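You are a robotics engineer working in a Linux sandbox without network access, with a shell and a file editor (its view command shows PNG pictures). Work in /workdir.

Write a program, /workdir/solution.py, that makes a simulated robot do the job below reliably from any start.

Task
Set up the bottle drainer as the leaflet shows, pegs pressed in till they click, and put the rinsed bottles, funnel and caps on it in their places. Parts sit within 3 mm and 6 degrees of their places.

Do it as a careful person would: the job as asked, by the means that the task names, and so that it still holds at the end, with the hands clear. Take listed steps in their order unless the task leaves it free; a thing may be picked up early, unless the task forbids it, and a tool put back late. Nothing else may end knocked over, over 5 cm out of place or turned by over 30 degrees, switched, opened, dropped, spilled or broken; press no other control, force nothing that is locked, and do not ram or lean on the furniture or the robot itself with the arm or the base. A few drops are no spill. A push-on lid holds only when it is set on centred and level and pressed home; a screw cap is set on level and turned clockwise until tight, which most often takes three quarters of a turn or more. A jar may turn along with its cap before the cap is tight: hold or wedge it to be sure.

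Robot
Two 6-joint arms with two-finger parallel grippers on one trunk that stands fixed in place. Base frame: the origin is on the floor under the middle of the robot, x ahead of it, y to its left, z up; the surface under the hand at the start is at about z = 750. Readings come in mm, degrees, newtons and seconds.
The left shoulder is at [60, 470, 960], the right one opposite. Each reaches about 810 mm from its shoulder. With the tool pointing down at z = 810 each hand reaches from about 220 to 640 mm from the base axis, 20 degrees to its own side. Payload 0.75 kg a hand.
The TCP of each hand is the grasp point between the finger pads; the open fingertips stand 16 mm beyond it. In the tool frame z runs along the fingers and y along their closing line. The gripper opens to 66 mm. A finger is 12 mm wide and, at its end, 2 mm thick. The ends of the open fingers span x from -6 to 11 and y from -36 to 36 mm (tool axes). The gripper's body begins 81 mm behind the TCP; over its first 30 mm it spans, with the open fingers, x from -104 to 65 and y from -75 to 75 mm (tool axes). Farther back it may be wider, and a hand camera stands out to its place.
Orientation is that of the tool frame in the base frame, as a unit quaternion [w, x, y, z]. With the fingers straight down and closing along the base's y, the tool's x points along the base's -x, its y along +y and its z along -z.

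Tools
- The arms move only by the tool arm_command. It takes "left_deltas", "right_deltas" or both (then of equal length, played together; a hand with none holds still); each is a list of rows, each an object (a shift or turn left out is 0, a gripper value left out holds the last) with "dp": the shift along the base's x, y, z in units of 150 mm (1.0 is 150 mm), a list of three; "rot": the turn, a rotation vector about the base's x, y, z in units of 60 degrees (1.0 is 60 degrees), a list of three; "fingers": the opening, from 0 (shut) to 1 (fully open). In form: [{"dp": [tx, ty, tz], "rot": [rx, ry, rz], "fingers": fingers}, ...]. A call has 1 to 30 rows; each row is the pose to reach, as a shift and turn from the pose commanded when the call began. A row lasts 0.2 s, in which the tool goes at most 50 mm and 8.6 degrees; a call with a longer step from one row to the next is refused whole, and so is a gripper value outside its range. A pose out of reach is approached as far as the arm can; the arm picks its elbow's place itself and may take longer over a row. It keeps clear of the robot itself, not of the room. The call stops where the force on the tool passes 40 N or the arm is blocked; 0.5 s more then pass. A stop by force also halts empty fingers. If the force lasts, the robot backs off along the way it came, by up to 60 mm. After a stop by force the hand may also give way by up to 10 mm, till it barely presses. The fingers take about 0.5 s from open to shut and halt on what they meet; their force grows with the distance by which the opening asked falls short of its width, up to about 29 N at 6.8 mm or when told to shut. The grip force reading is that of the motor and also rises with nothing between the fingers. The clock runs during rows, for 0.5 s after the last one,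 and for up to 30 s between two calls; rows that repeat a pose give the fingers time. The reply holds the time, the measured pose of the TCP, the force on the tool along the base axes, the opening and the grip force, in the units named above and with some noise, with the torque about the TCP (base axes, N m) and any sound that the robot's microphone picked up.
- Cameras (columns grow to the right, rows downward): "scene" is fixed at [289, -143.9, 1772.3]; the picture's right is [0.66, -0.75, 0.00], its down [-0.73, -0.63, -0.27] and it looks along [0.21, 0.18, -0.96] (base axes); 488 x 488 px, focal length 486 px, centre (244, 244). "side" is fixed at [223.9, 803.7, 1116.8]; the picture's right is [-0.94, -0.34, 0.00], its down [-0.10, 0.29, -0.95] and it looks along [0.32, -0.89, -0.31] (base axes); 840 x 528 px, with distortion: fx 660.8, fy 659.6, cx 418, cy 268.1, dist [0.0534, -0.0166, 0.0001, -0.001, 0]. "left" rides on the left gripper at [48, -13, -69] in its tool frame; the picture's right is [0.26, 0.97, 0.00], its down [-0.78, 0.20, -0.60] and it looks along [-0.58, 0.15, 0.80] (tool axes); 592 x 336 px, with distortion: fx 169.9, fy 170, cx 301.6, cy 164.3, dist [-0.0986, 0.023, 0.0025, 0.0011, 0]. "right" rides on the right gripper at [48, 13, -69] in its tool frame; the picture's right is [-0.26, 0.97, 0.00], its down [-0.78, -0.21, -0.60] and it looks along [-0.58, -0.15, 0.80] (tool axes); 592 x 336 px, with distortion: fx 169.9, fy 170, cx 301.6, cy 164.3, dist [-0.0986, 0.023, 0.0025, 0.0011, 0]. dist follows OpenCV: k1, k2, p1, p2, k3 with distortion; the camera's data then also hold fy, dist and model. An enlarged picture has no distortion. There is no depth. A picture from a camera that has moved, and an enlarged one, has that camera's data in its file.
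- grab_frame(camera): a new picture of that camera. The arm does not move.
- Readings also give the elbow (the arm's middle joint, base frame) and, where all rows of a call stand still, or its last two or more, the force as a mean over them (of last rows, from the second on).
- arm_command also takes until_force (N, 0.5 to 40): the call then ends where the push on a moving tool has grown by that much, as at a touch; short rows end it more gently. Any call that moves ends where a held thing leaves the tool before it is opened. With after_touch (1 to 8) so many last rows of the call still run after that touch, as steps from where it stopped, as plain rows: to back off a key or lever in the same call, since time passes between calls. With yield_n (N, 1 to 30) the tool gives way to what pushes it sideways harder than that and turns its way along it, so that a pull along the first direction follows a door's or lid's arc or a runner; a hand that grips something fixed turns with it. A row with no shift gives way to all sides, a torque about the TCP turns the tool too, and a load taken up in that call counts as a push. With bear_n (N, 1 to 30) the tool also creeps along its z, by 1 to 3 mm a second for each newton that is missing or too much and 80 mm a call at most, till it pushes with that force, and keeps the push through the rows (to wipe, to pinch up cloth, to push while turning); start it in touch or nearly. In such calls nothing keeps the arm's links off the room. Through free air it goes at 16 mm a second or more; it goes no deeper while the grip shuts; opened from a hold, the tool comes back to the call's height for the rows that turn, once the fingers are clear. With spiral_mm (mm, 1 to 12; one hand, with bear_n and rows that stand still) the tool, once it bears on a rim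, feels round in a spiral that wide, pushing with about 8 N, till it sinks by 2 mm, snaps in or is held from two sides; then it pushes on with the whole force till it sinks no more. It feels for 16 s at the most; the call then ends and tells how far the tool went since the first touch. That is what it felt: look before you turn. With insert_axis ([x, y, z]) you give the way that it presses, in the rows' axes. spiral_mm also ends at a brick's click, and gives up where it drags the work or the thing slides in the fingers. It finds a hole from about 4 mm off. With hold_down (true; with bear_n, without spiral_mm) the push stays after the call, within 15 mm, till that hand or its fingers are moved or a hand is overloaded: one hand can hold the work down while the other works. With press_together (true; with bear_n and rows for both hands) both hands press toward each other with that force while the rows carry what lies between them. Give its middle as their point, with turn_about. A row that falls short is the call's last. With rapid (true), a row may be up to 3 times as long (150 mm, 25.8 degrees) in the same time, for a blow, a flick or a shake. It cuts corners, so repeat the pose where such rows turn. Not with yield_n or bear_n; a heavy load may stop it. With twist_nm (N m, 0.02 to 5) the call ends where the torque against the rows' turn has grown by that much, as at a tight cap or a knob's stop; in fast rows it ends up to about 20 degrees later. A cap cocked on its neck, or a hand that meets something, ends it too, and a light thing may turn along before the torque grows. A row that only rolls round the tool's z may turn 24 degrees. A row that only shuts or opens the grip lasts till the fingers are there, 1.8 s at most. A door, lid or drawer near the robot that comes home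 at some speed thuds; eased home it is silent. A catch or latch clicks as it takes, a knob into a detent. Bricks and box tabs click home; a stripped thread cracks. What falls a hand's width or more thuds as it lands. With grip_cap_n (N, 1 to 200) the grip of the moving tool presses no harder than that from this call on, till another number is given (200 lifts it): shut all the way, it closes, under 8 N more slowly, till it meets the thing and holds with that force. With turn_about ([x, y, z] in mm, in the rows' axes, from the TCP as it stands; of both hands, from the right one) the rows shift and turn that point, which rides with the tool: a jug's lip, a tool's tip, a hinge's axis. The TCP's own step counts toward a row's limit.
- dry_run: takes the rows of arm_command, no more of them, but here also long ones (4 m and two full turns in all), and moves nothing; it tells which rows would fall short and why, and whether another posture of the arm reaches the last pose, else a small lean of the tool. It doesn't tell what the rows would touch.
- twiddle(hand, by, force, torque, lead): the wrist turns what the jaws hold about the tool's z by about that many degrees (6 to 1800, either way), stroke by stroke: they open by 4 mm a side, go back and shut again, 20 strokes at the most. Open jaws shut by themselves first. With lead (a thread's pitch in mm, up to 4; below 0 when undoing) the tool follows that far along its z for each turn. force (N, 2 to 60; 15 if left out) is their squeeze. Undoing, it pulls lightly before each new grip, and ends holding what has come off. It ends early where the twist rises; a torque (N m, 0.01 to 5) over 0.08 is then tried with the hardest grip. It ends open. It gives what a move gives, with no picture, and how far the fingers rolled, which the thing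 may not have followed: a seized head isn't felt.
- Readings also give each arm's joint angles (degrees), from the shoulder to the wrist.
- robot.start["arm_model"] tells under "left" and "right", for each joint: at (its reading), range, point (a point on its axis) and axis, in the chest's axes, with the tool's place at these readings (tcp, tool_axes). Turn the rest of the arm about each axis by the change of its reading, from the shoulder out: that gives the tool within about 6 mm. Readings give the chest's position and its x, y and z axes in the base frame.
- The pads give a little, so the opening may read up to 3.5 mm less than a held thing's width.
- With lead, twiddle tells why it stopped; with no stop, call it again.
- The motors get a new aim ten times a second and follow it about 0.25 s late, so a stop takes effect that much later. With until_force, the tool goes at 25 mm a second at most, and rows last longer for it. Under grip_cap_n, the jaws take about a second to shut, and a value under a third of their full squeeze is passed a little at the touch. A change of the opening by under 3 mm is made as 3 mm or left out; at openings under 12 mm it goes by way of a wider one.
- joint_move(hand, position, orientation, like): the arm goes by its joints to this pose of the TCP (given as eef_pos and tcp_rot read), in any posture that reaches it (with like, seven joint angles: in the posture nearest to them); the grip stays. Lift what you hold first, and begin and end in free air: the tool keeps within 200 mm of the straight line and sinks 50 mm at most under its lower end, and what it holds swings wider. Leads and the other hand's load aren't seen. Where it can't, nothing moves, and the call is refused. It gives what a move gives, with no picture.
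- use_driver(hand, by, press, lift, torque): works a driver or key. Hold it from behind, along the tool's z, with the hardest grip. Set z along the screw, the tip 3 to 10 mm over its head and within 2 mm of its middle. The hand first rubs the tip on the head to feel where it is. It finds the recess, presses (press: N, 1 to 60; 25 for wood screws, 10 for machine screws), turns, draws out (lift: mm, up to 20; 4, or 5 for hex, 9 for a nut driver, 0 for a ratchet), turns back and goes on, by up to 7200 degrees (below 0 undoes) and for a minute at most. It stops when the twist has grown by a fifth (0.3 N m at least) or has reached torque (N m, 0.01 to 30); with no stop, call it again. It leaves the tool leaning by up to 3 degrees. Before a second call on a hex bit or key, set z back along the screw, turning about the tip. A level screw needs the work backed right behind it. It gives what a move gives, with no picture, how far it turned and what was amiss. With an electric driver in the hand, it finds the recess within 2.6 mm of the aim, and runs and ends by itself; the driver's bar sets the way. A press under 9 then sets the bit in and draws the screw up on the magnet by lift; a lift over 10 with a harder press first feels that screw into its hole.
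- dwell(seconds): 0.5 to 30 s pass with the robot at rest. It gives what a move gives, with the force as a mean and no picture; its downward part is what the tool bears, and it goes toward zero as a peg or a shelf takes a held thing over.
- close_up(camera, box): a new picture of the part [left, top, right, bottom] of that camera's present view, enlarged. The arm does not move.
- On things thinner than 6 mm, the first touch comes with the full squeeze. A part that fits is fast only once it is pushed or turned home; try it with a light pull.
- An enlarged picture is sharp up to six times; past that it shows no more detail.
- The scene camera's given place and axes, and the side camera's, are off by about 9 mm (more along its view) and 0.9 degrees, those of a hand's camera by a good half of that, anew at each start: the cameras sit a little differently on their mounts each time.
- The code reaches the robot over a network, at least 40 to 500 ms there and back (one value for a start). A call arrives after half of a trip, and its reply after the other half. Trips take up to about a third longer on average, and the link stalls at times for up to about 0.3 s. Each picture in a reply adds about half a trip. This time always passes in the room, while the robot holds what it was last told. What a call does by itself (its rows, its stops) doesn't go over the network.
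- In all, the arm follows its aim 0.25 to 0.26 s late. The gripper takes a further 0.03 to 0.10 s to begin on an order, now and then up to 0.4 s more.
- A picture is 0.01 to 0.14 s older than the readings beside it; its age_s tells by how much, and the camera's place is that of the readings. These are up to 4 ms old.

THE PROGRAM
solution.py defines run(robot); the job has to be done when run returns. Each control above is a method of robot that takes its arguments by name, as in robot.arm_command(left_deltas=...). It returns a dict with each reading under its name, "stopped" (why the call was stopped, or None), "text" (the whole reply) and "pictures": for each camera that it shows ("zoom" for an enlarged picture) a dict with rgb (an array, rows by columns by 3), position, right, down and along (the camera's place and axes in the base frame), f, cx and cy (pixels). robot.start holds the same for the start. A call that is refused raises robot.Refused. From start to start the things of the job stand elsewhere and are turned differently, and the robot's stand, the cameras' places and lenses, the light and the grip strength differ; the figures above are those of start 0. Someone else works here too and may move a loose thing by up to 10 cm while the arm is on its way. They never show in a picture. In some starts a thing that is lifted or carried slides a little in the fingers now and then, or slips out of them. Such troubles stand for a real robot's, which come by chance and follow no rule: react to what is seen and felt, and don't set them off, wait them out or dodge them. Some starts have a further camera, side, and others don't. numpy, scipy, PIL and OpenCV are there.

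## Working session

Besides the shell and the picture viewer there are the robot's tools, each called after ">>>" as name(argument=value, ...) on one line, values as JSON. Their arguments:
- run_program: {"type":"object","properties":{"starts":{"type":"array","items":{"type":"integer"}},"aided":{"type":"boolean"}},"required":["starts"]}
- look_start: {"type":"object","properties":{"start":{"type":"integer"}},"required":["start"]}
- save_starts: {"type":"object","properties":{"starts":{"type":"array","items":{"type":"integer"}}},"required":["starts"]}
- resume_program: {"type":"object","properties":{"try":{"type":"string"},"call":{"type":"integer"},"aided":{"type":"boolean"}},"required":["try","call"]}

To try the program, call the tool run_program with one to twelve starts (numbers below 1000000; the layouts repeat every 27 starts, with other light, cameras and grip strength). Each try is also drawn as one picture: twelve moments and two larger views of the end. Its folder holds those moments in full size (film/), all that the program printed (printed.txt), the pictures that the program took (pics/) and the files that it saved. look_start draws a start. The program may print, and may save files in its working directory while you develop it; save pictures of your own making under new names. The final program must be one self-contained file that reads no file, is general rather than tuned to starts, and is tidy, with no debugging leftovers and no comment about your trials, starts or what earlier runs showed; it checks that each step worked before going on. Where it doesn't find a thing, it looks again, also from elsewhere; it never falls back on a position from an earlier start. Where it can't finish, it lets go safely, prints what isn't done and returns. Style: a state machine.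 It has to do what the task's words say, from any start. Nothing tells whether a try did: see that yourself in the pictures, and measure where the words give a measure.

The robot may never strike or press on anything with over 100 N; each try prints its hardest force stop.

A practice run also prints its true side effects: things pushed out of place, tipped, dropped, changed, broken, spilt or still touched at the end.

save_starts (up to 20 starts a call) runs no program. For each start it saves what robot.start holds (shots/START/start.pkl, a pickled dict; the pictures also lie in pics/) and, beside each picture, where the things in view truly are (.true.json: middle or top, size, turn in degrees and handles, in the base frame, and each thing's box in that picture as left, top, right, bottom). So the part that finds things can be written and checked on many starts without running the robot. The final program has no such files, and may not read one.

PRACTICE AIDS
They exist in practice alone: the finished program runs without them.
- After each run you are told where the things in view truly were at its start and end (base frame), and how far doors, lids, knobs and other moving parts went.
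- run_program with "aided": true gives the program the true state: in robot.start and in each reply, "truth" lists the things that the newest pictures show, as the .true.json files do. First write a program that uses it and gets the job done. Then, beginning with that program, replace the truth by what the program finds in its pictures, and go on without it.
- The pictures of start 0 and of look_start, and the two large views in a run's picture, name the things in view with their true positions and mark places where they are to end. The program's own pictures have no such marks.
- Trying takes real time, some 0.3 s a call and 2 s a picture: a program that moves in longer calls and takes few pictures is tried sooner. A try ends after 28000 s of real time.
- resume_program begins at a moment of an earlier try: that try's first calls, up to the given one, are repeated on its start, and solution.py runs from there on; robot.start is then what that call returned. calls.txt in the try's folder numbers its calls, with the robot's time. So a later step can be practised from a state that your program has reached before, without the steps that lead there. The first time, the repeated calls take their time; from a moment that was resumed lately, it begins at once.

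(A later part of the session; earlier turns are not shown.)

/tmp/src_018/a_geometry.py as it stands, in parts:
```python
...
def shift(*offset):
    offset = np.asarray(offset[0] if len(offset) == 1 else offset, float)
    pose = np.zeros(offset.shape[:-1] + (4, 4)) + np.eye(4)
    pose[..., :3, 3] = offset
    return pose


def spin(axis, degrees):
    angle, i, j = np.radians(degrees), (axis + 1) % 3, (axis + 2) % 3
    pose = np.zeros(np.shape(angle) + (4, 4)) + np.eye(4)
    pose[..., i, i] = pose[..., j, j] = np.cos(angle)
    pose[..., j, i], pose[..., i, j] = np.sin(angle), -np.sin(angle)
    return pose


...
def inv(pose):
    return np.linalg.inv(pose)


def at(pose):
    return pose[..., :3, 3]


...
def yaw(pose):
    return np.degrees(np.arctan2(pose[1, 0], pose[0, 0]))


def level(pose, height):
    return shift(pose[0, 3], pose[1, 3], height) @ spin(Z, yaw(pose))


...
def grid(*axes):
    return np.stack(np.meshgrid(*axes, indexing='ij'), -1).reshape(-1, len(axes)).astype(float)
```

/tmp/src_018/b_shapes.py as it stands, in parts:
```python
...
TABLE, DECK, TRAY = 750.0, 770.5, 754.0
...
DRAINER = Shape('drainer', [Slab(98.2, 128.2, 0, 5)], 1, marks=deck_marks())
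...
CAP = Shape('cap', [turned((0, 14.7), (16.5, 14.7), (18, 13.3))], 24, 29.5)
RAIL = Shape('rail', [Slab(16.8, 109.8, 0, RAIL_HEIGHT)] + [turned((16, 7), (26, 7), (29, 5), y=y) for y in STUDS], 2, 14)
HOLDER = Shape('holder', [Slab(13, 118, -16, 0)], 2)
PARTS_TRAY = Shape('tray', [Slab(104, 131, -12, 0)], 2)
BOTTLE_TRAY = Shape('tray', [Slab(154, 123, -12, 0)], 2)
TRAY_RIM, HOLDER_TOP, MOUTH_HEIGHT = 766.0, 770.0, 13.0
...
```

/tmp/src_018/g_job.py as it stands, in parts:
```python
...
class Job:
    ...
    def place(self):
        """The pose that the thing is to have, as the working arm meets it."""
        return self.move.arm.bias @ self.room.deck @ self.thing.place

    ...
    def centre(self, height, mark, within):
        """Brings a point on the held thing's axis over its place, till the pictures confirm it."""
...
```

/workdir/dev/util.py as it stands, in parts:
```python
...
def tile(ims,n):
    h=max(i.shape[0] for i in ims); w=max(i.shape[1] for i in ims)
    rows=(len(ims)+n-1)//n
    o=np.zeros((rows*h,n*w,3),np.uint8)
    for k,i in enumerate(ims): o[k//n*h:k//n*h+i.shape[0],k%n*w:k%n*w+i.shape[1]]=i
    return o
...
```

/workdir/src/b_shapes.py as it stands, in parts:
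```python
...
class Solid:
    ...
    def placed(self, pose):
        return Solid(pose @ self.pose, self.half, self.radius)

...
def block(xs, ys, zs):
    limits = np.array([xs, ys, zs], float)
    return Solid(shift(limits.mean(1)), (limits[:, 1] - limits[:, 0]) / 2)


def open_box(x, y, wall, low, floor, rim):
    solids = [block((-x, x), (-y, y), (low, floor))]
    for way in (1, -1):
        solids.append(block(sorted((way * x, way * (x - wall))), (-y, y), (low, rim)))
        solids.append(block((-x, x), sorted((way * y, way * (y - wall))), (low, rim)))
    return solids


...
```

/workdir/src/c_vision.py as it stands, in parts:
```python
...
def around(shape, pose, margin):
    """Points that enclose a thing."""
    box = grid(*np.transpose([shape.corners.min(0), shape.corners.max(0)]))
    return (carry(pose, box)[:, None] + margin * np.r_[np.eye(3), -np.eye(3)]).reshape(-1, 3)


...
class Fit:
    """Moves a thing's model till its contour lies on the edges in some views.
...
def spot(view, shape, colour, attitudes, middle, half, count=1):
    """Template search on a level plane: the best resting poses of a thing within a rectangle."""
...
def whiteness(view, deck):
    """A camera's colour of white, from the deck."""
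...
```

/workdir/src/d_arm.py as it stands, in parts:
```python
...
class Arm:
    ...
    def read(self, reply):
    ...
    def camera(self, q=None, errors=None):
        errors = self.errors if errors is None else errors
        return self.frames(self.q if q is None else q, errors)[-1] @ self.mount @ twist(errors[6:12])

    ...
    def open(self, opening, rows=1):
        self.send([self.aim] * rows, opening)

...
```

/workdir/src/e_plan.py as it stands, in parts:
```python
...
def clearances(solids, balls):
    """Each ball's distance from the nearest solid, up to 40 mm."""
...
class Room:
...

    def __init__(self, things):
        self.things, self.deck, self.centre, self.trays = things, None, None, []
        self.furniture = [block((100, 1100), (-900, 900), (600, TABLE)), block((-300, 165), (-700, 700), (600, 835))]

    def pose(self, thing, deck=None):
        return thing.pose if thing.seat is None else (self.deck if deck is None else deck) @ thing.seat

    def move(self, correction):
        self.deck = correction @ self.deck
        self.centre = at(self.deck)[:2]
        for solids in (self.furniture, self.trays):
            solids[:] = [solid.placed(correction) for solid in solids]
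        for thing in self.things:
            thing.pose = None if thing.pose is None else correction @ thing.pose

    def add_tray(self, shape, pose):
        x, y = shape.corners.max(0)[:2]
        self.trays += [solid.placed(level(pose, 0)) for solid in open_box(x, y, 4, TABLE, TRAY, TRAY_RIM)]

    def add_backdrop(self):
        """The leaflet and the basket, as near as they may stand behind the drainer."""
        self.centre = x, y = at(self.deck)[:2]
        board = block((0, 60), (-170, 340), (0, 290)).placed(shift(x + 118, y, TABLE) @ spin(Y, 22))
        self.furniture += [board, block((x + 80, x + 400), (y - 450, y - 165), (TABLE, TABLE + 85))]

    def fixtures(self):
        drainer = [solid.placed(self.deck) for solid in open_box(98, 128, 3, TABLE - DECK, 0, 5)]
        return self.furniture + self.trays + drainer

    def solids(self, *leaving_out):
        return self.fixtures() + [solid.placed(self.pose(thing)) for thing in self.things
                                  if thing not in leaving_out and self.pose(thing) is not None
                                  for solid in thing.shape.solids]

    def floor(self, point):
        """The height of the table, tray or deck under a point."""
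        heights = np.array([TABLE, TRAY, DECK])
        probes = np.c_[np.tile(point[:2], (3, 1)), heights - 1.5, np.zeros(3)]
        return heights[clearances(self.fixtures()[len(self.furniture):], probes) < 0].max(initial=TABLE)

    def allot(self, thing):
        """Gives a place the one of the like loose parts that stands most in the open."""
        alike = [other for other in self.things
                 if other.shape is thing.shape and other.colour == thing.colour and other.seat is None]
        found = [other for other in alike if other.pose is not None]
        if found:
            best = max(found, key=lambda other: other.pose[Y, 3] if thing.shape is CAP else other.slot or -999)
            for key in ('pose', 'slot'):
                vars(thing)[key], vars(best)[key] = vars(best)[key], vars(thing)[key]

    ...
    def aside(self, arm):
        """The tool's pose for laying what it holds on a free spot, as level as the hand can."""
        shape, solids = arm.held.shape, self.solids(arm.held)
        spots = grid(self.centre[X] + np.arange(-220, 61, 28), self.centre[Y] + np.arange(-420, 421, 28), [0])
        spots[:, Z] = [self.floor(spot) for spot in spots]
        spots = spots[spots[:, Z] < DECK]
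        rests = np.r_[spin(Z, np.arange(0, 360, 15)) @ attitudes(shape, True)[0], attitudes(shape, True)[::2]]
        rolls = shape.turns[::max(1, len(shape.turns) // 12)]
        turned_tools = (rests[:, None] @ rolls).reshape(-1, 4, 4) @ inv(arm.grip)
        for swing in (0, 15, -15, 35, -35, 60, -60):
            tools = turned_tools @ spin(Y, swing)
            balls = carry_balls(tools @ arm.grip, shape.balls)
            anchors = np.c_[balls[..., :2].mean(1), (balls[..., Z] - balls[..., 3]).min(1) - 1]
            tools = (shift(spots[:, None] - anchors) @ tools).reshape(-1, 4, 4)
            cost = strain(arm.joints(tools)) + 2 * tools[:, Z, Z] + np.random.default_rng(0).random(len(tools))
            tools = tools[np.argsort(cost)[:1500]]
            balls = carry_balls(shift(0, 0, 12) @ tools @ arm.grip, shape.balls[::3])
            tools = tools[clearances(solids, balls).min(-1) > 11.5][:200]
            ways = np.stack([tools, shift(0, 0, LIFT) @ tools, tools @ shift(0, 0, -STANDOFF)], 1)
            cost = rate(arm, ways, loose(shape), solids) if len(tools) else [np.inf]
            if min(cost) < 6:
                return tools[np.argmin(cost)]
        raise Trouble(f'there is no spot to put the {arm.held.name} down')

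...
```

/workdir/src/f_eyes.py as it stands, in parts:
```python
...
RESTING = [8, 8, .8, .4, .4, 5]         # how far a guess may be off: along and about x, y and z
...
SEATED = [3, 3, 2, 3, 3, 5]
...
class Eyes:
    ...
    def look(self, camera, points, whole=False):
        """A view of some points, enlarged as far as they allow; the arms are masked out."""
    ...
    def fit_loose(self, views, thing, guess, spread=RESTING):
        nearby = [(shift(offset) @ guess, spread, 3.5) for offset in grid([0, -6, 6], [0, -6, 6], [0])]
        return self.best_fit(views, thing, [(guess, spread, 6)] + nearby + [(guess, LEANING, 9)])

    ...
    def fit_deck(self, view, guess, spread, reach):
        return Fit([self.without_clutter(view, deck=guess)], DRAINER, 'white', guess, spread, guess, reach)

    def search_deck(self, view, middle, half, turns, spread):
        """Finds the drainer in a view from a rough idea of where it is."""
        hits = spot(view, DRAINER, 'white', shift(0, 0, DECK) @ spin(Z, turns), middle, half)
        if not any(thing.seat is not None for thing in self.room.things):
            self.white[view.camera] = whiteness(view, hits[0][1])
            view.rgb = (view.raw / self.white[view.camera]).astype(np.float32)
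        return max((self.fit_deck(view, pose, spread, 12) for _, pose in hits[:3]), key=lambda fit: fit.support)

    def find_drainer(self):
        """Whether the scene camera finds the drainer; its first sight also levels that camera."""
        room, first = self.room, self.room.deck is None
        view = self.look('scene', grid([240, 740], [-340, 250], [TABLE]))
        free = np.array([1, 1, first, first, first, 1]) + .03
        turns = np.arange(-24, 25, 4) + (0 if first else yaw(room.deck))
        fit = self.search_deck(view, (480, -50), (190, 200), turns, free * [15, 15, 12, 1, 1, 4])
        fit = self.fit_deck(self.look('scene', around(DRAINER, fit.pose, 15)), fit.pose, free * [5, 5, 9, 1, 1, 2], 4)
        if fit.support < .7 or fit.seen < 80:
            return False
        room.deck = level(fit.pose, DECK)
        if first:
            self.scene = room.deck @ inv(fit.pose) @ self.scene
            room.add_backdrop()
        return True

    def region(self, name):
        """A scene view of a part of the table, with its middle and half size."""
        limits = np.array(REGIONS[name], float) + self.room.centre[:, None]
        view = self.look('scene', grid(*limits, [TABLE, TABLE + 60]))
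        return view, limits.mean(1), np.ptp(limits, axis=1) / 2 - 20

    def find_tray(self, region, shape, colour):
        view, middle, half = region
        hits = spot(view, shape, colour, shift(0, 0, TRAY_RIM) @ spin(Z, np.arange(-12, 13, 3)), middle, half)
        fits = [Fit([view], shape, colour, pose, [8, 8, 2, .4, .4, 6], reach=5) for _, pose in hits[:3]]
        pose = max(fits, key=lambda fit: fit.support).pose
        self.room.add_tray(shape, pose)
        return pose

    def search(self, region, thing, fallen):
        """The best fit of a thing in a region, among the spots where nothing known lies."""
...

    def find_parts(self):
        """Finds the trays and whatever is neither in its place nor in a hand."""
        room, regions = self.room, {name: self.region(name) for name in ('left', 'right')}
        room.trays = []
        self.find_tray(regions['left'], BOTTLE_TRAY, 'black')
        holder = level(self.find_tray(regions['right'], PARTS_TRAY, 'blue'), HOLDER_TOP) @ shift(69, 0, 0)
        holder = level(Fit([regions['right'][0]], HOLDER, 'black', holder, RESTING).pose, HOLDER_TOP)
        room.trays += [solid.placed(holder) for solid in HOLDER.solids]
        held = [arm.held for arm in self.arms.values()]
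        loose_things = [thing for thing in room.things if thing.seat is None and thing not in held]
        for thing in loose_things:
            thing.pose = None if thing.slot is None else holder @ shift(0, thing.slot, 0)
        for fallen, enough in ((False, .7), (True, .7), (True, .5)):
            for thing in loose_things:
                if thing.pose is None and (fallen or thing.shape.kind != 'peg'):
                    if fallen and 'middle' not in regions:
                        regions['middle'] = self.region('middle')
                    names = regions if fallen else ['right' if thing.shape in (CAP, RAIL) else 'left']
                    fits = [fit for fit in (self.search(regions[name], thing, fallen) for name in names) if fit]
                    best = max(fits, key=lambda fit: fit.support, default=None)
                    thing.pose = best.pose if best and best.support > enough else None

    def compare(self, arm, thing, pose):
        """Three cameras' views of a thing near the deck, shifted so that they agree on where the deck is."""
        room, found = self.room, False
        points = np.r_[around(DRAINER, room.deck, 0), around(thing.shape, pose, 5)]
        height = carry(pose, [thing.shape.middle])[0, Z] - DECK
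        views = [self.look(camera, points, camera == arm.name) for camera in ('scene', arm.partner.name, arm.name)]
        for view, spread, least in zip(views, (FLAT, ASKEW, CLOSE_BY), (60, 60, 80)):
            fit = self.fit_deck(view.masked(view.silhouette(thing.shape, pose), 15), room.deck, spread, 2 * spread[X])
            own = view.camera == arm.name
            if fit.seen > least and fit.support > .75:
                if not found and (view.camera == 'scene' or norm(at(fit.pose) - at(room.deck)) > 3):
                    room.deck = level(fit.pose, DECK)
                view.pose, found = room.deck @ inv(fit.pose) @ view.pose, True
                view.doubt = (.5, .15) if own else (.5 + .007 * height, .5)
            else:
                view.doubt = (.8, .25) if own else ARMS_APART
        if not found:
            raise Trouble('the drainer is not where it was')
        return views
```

```bash
cd /workdir/dev; export OMP_NUM_THREADS=1 OPENBLAS_NUM_THREADS=1; cat lib.py | head -30; cat fake.py; python fin.py 018 2>&1 | cut -c1-420; grep -h "TROUBLE" ../runs/018_start*/trace.txt | sed 's/^\[[0-9 ]*\] //' | cut -c1-110 | sort | uniq -c | sort -rn | head -40
```

```text
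import glob,pickle,time,sys,os,json
for f in sorted(glob.glob('/workdir/src/[a-z]_*.py')): exec(compile(open(f).read(),f,'exec'))
from util import load,truth,save,tile,scatter
np.set_printoptions(precision=2,suppress=True,linewidth=200)
def draw(view,items,scale=1,gamma=.7):
    im=(255*np.clip(view.rgb/1.1,0,1)**gamma).astype(np.uint8)
    im[view.hidden>0]=(im[view.hidden>0]*.7+[60,0,60]).astype(np.uint8)
    im=cv2.resize(im,None,fx=scale,fy=scale,interpolation=cv2.INTER_CUBIC)
    for shape,pose,col in items:
        P,n=outline(view,shape,pose,True)
        if not len(P): continue
        for u in (view.project(carry(pose,P))[0]+.5)*scale-.5: im[int(round(u[1])),int(round(u[0]))]=col
    return im
from lib import *
class FakeRobot:
    def __init__(s,st): s.start=st
def truth_pose(t):
    n=t['name']; c=np.array(t['centre'],float); a=t['yaw']+90
    if n=='bottle drainer': return shift(c[0],c[1],DECK)@spin(Z,a)
    if 'bottle' in n:
        L=121 if('pink' in n or 'green' in n) else 85
        return shift(c)@spin(Z,a)@spin(Y,-90)@shift(0,0,-L/2)
    h={'cap rail':14.5,'rinsed cap':9,'small funnel':33,'long peg':60}[n]
    return shift(c-[0,0,h])@spin(Z,a)
def fill(room,tr):
    g=lambda n:[truth_pose(t) for t in tr if t['name']==n]
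    room.deck=g('bottle drainer')[0]; rail=g('cap rail')[0]; caps=sorted(g('rinsed cap'),key=lambda p:-p[1,3]); H=level(rail,770)@shift(62,0,0); k=0
    for t in room.things:
        if t.shape.kind=='peg': t.pose=H@shift(0,100-40*k,0); k+=1
        elif t.shape.kind=='rail': t.pose=rail
        elif t.shape.kind=='cap': t.pose=caps.pop(0) if caps else None
        elif t.shape.kind=='funnel': t.pose=g('small funnel')[0]
        else: t.pose=(g('rinsed '+t.name)+[None])[0]
    room.add_tray(PARTS_TRAY,rail@shift(-14,0,0)); room.trays+=[s.placed(H) for s in HOLDER.solids]
    f=g('small funnel')[0]; room.add_tray(BOTTLE_TRAY,f@shift(-78,75,0)); room.add_backdrop()
0  | capr -0.2,-1.1 t0 (0.4,0.9 t0) | pin 0.1,-0.6 t0 (0.4,0.1 t0) y-2(-1) | cap1 -1.8,-1.9 t0 (-1.5,-0.7 t1) | gre 0.3,0.8 t2 (0.4,1.4 t2) y-1(-1) | cap2 -1.0,-1.0 t3 | ora -0.1,-0.4 t0 (1.1,0.2 t1) y-2(-1) | pur -0.1,0.3 t0 (-0.6,0.7 t0) y2(1) | yel 0.1,0.0 t0 (-1.0,-0.5 t1) y0(-2) | fun 1.3,-0.8 t0 (0.8,-0.7 t1) | le 0.0,0.4 t0 | mi 0.2,0.1 t1 | ri 0.2,1.8 t1
1  | capr -0.5,0.6 t0 (-0.1,0.4 t1) | cap1 -1.4,-2.0 t3 | gre -0.3,1.6 t1 (0.6,1.2 t1) y2(2) | ora -0.7,0.5 t1 (0.2,1.1 t1) y0(-1) | pur 0.0,-0.8 t0 (0.3,-0.5 t1) y-1(-2) | yel -0.5,0.7 t1 (-0.4,0.6 t1) y-3(-3) | fun -0.6,-1.0 t0 (0.1,-1.2 t0) | le -0.3,0.5 t0 | mi 0.3,0.1 t0 | ri -0.2,0.6 t1
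2  | capr 0.0,1.0 t0 (-0.4,0.2 t0) | pin 0.0,0.0 t0 (-0.2,0.8 t0) y0(0) | gre -1.0,0.0 t0 (0.1,0.6 t1) y0(0) | pur -1.0,0.0 t0 (0.0,-0.3 t0) y-4(-3) | yel 5.0,-4.0 t1 | fun -2.0,1.0 t0 (-1.0,1.6 t0) | le 0.0,0.0 t0 | mi -1.0,0.0 t1 | ri 0.0,-1.0 t1
3  | capr -0.1,-0.3 t0 (-0.4,-0.8 t1) | pin -0.6,0.1 t0 (0.5,0.3 t1) y-2(-1) | gre 0.9,1.8 t3 (0.6,2.0 t2) y1(-1) | ora 0.3,-0.5 t0 (0.6,0.3 t1) y-1(-1) | pur 1.0,-0.6 t0 (0.7,-0.7 t0) y-1(-3) | yel 0.7,0.3 t0 (0.1,0.4 t1) y-1(-2) | le -0.6,0.1 t1 | mi 0.1,-0.0 t0 | ri 0.9,1.8 t2
4  | le 0.2,0.1 t0 | mi -0.9,-1.0 t1 | ri -0.1,-1.0 t1
6  | capr -0.1,-0.9 t0 (-0.5,0.2 t1) | pin 0.5,-0.7 t0 (0.3,0.4 t0) y-1(-0) | gre -0.1,-0.2 t0 (0.7,0.9 t0) y-1(0) | cap1 0.7,0.4 t0 | ora 0.3,-0.3 t1 (0.0,0.6 t1) y-1(-0) | pur -1.0,-0.6 t2 (-0.6,0.3 t1) y-1(-0) | yel 0.8,-0.7 t0 (-0.1,-0.9 t0) y-3(-4) | le 0.3,1.3 t1 | mi -0.8,-1.0 t1 | ri 0.8,0.9 t1
8  | capr -0.1,0.6 t0 (0.0,0.9 t1) | pin 1.2,-0.9 t0 (1.1,0.1 t1) y-1(-1) | cap2 -0.6,-0.4 t2 | gre -0.1,-0.0 t0 (0.2,0.4 t0) y3(2) | ora 0.2,-1.2 t0 (0.1,-0.3 t1) y-2(1) | pur 1.0,-1.2 t1 (0.3,-1.0 t0) y-3(-3) | yel -0.1,-0.3 t0 (-0.6,-0.1 t1) y-2(-0) | fun -0.9,-2.0 t0 (-0.3,-1.2 t0) | le 0.2,-0.9 t1 | mi 0.1,-1.0 t0 | ri -1.1,-0.1 t0
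10  | capr -1.8,0.9 t15 (1.2,0.3 t1) | gre -2.9,12.6 t15 | fun -1.7,1.5 t1 (-1.2,2.6 t0) | le -0.8,0.7 t1 | mi -0.7,1.8 t2 | ri 7.4,-9.3 t10
13  | capr 0.9,-0.6 t0 (0.6,-0.3 t1) | pin 0.8,0.2 t0 (0.5,0.8 t0) y-2(-2) | cap1 0.3,0.5 t0 (-0.6,0.4 t0) | gre 0.4,-0.1 t1 (-0.2,0.0 t1) y-2(-2) | cap2 0.6,0.4 t0 (-0.0,0.6 t0) | ora -0.3,0.7 t0 (-0.6,1.1 t1) y-1(-1) | yel 1.3,0.5 t1 (0.4,0.1 t1) y-1(-2) | fun -0.9,-0.0 t0 (-1.1,-0.1 t0) | le -0.2,-0.9 t1 | mi 0.1,0.0 t0 | ri -0.6,-0.1 t1
15  | capr -0.1,0.6 t0 (0.5,0.7 t1) | pin 0.2,-0.9 t0 (0.7,-0.1 t0) y-2(-1) | gre -1.1,-0.1 t0 (0.7,-0.2 t1) y-2(-1) | cap1 1.9,-0.3 t3 | ora 0.1,-0.2 t0 (-0.0,0.7 t0) y-1(-1) | pur 0.0,-0.3 t0 (0.7,-0.3 t1) y-5(-3) | yel -0.2,0.7 t0 (0.7,0.8 t0) y-3(-2) | fun -2.0,1.0 t0 (-1.7,1.7 t0) | le 0.2,0.1 t0 | mi -1.0,1.0 t1 | ri -1.1,-0.1 t1
18  | le -0.6,0.0 t0 | mi 0.0,1.0 t0 | ri -0.4,1.0 t1
19  | capr -0.0,0.2 t0 (-0.4,0.6 t0) | pin 0.4,-1.0 t0 (0.1,-0.3 t0) y-2(-2) | cap1 0.5,-0.8 t0 (-0.5,-0.9 t1) | gre -0.4,-0.0 t0 (0.1,0.1 t1) y-7(-1) | cap3 -0.0,0.2 t4 | ora 0.4,-0.9 t1 (-0.4,-0.9 t1) y-4(-2) | pur 1.0,1.1 t0 (1.0,0.4 t1) y-2(1) | yel 0.6,-0.9 t0 (0.2,-0.9 t0) y-4(-1) | fun 1.0,-1.0 t0 (0.6,-1.3 t1) | le 0.4,-0.0 t0 | mi 0.0,-0.0 t0 | ri -0.4,-0.0 t0
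     22 TROUBLE lay cap rail the cap rail did not go down into its trough
     14 TROUBLE fetch funnel the funnel is not to be seen
     14 TROUBLE fetch cap 1 the cap 1 is not where it was
      8 TROUBLE hand_over cap rail the hands cannot meet to pass the cap rail
      8 TROUBLE fetch orange bottle no hand can bring the orange bottle to its place
      8 TROUBLE align pink bottle the pink bottle is not to be made out in the fingers
      7 TROUBLE set_down cap 2 the cap 2 is not to be made out in the fingers
      7 TROUBLE align cap 2 the cap 2 is not to be made out in the fingers
      6 TROUBLE align cap 1 the cap 1 is not to be made out in the fingers
      5 TROUBLE set_down cap 3 the cap 3 is not to be made out in the fingers
      5 TROUBLE align right short peg the right short peg is not to be made out in the fingers
      4 TROUBLE survey cap 3 the drainer is not to be seen
      4 TROUBLE press right long peg the right long peg did not snap in
      4 TROUBLE lower green bottle the green bottle did not go down over its peg
      4 TROUBLE hand_over yellow bottle the hands cannot meet to pass the yellow bottle
      4 TROUBLE fetch left short peg the fingers did not close on the left short peg
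      4 TROUBLE align purple bottle the purple bottle is not to be made out in the fingers
      3 TROUBLE set_down cap 1 the cap 1 is not to be made out in the fingers
      3 TROUBLE press middle short peg the middle short peg did not snap in
      3 TROUBLE press left long peg the left long peg did not snap in
      3 TROUBLE hand_over green bottle the green bottle is not where it was
      2 TROUBLE put_back cap rail the right arm was stopped: stopped in row 8 (right hand): the force on the tool pass
      2 TROUBLE hand_over purple bottle the purple bottle is not where it was
      2 TROUBLE fetch funnel the funnel is not where it was
      1 TROUBLE set_down yellow bottle the yellow bottle does not come to rest over its place
      1 TROUBLE set_down purple bottle the purple bottle is not to be made out in the fingers
      1 TROUBLE set_down green bottle the green bottle is not to be made out in the fingers
      1 TROUBLE put_back cap rail the right arm was stopped: stopped in row 10 (right hand): the force on the tool pas
      1 TROUBLE press right short peg the right short peg did not snap in
      1 TROUBLE press middle long peg the middle long peg did not snap in
      1 TROUBLE lower purple bottle the purple bottle is not to be made out in the fingers
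      1 TROUBLE fetch left short peg the left short peg is not where it was
      1 TROUBLE align cap 3 the cap 3 is not to be made out in the fingers
      1 TROUBLE adjust purple bottle the purple bottle is not to be made out in the fingers
```

```bash
cd /workdir; python - <<'EOF'
import re
p='src/e_plan.py'; s=open(p).read()
old=s[s.index("    def __init__(self, things):\n        self.things, self.deck"):s.index("    def allot(self, thing):")]
new='''    def __init__(self, things):
        self.things, self.deck, self.centre, self.trays, self.backdrop = things, None, None, [], []
        self.furniture = [block((100, 1100), (-900, 900), (600, TABLE)), block((-300, 165), (-700, 700), (600, 835))]

    def pose(self, thing, deck=None):
        return thing.pose if thing.seat is None else (self.deck if deck is None else deck) @ thing.seat

    def move(self, correction):
        self.deck = correction @ self.deck
        self.centre = at(self.deck)[:2]
        for solids in (self.trays, self.backdrop):
            solids[:] = [solid.placed(correction) for solid in solids]
        for thing in self.things:
            thing.pose = None if thing.pose is None else correction @ thing.pose

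    def add_tray(self, shape, pose):
        x, y = shape.corners.max(0)[:2]
        self.trays += [solid.placed(level(pose, 0)) for solid in open_box(x, y, 4, TABLE, TRAY, TRAY_RIM)]

    def add_backdrop(self, tray):
        """The leaflet behind the drainer and the basket behind the parts tray, as near as they may stand."""
        x, y = self.centre
        front = max([tray[X, 3] + 127] + [thing.pose[X, 3] + 28 for thing in self.things
                                          if thing.shape is CAP and thing.pose is not None])
        self.backdrop = [block((0, 60), (-170, 340), (0, 290)).placed(shift(x + 118, y, TABLE) @ spin(Y, 22)),
                         block((front, front + 350), (y - 450, y - 165), (TABLE, TABLE + 85))]

    def stands(self):
        """The trays and the drainer."""
        return self.trays + [solid.placed(self.deck) for solid in open_box(98, 128, 3, TABLE - DECK, 0, 5)]

    def solids(self, *leaving_out):
        return self.furniture + self.backdrop + self.stands() + [
            solid.placed(self.pose(thing)) for thing in self.things
            if thing not in leaving_out and self.pose(thing) is not None for solid in thing.shape.solids]

    def floor(self, point):
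        """The height of the table, tray or deck under a point."""
        heights = np.array([TABLE, TRAY, DECK])
        probes = np.c_[np.tile(point[:2], (3, 1)), heights - 1.5, np.zeros(3)]
        return heights[clearances(self.stands(), probes) < 0].max(initial=TABLE)

'''
s=s.replace(old,new)
s=s.replace("np.arange(-220, 61, 28), self.centre[Y] + np.arange(-420, 421, 28)","np.arange(-150, 61, 21), self.centre[Y] + np.arange(-380, 341, 24)")
open(p,'w').write(s)

p='src/f_eyes.py'; s=open(p).read()
old=s[s.index("    def search_deck("):s.index("    def region(")]
new='''    def search_deck(self, view, middle, half, turns, spread):
        """Finds the drainer in a view from a rough idea of where it is."""
        hits = spot(view, DRAINER, 'white', shift(0, 0, DECK) @ spin(Z, turns), middle, half)
        if not any(thing.seat is not None for thing in self.room.things):
            self.white[view.camera] = whiteness(view, hits[0][1])
            view.rgb = (view.raw / self.white[view.camera]).astype(np.float32)
        guesses = [pose for _, pose in hits[:3]] + ([] if self.room.deck is None else [self.room.deck])
        return max((self.fit_deck(view, pose, spread, 12) for pose in guesses), key=lambda fit: fit.support)

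    def find_drainer(self):
        """Whether the scene camera finds the drainer; its first sight also levels that camera."""
        room, first = self.room, self.room.deck is None
        middle, half = ((480, -50), (190, 200)) if first else (room.centre - [45, 0], (75, 130))
        view = self.look('scene', grid([240, 740], [-340, 250], [TABLE]))
        free = np.array([1, 1, first, first, first, 1]) + .03
        turns = np.arange(-24, 25, 4) + (0 if first else yaw(room.deck))
        fit = self.search_deck(view, middle, half, turns, free * [15, 15, 12, 1, 1, 4])
        fit = self.fit_deck(self.look('scene', around(DRAINER, fit.pose, 15)), fit.pose, free * [5, 5, 9, 1, 1, 2], 4)
        if fit.support < .75 or fit.seen < 80:
            return False
        room.deck = level(fit.pose, DECK)
        if first:
            self.scene, room.centre = room.deck @ inv(fit.pose) @ self.scene, at(room.deck)[:2]
        return True

'''
s=s.replace(old,new)
old=s[s.index("    def find_parts("):s.index("    def compare(")]
new='''    def find_at_place(self, view, thing):
        """Whether a thing that is missing has come down in its place."""
        if thing.base is None or not thing.base.done:
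            return False
        fit = self.fit_loose([view], thing, self.room.deck @ thing.place, SEATED)
        if fit.support > .75 and fit.seen > 30:
            thing.seat = inv(self.room.deck) @ fit.pose
        return thing.seat is not None

    def find_parts(self):
        """Finds the trays and whatever is neither in its place nor in a hand."""
        room, regions = self.room, {name: self.region(name) for name in ('left', 'right')}
        room.trays = []
        self.find_tray(regions['left'], BOTTLE_TRAY, 'black')
        tray = self.find_tray(regions['right'], PARTS_TRAY, 'blue')
        holder = level(tray, HOLDER_TOP) @ shift(69, 0, 0)
        holder = level(Fit([regions['right'][0]], HOLDER, 'black', holder, RESTING).pose, HOLDER_TOP)
        room.trays += [solid.placed(holder) for solid in HOLDER.solids]
        held = [arm.held for arm in self.arms.values()]
        loose_things = [thing for thing in room.things if thing.seat is None and thing not in held]
        for thing in loose_things:
            thing.pose = None if thing.slot is None else holder @ shift(0, thing.slot, 0)
        for fallen, enough in ((False, .75), (True, .75), (True, .6)):
            for thing in loose_things:
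                if room.pose(thing) is None and (fallen or thing.shape.kind != 'peg'):
                    if fallen and 'middle' not in regions:
                        regions['middle'] = self.region('middle')
                    if not (fallen and self.find_at_place(regions['middle'][0], thing)):
                        names = regions if fallen else ['right' if thing.shape in (CAP, RAIL) else 'left']
                        fits = [fit for fit in (self.search(regions[name], thing, fallen) for name in names) if fit]
                        best = max(fits, key=lambda fit: fit.support, default=None)
                        thing.pose = best.pose if best and best.support > enough else None
        if not room.backdrop:
            room.add_backdrop(tray)

'''
s=s.replace(old,new)
open(p,'w').write(s)
EOF
sed -i 's/room.add_tray(BOTTLE_TRAY,f@shift(-78,75,0)); room.add_backdrop()/room.add_tray(BOTTLE_TRAY,f@shift(-78,75,0)); room.centre=at(room.deck)[:2]; room.add_backdrop(rail@shift(-7,0,0))/' dev/fake.py; grep -n "fixtures" -r src dev/*.py
```

```text
(no output)
```

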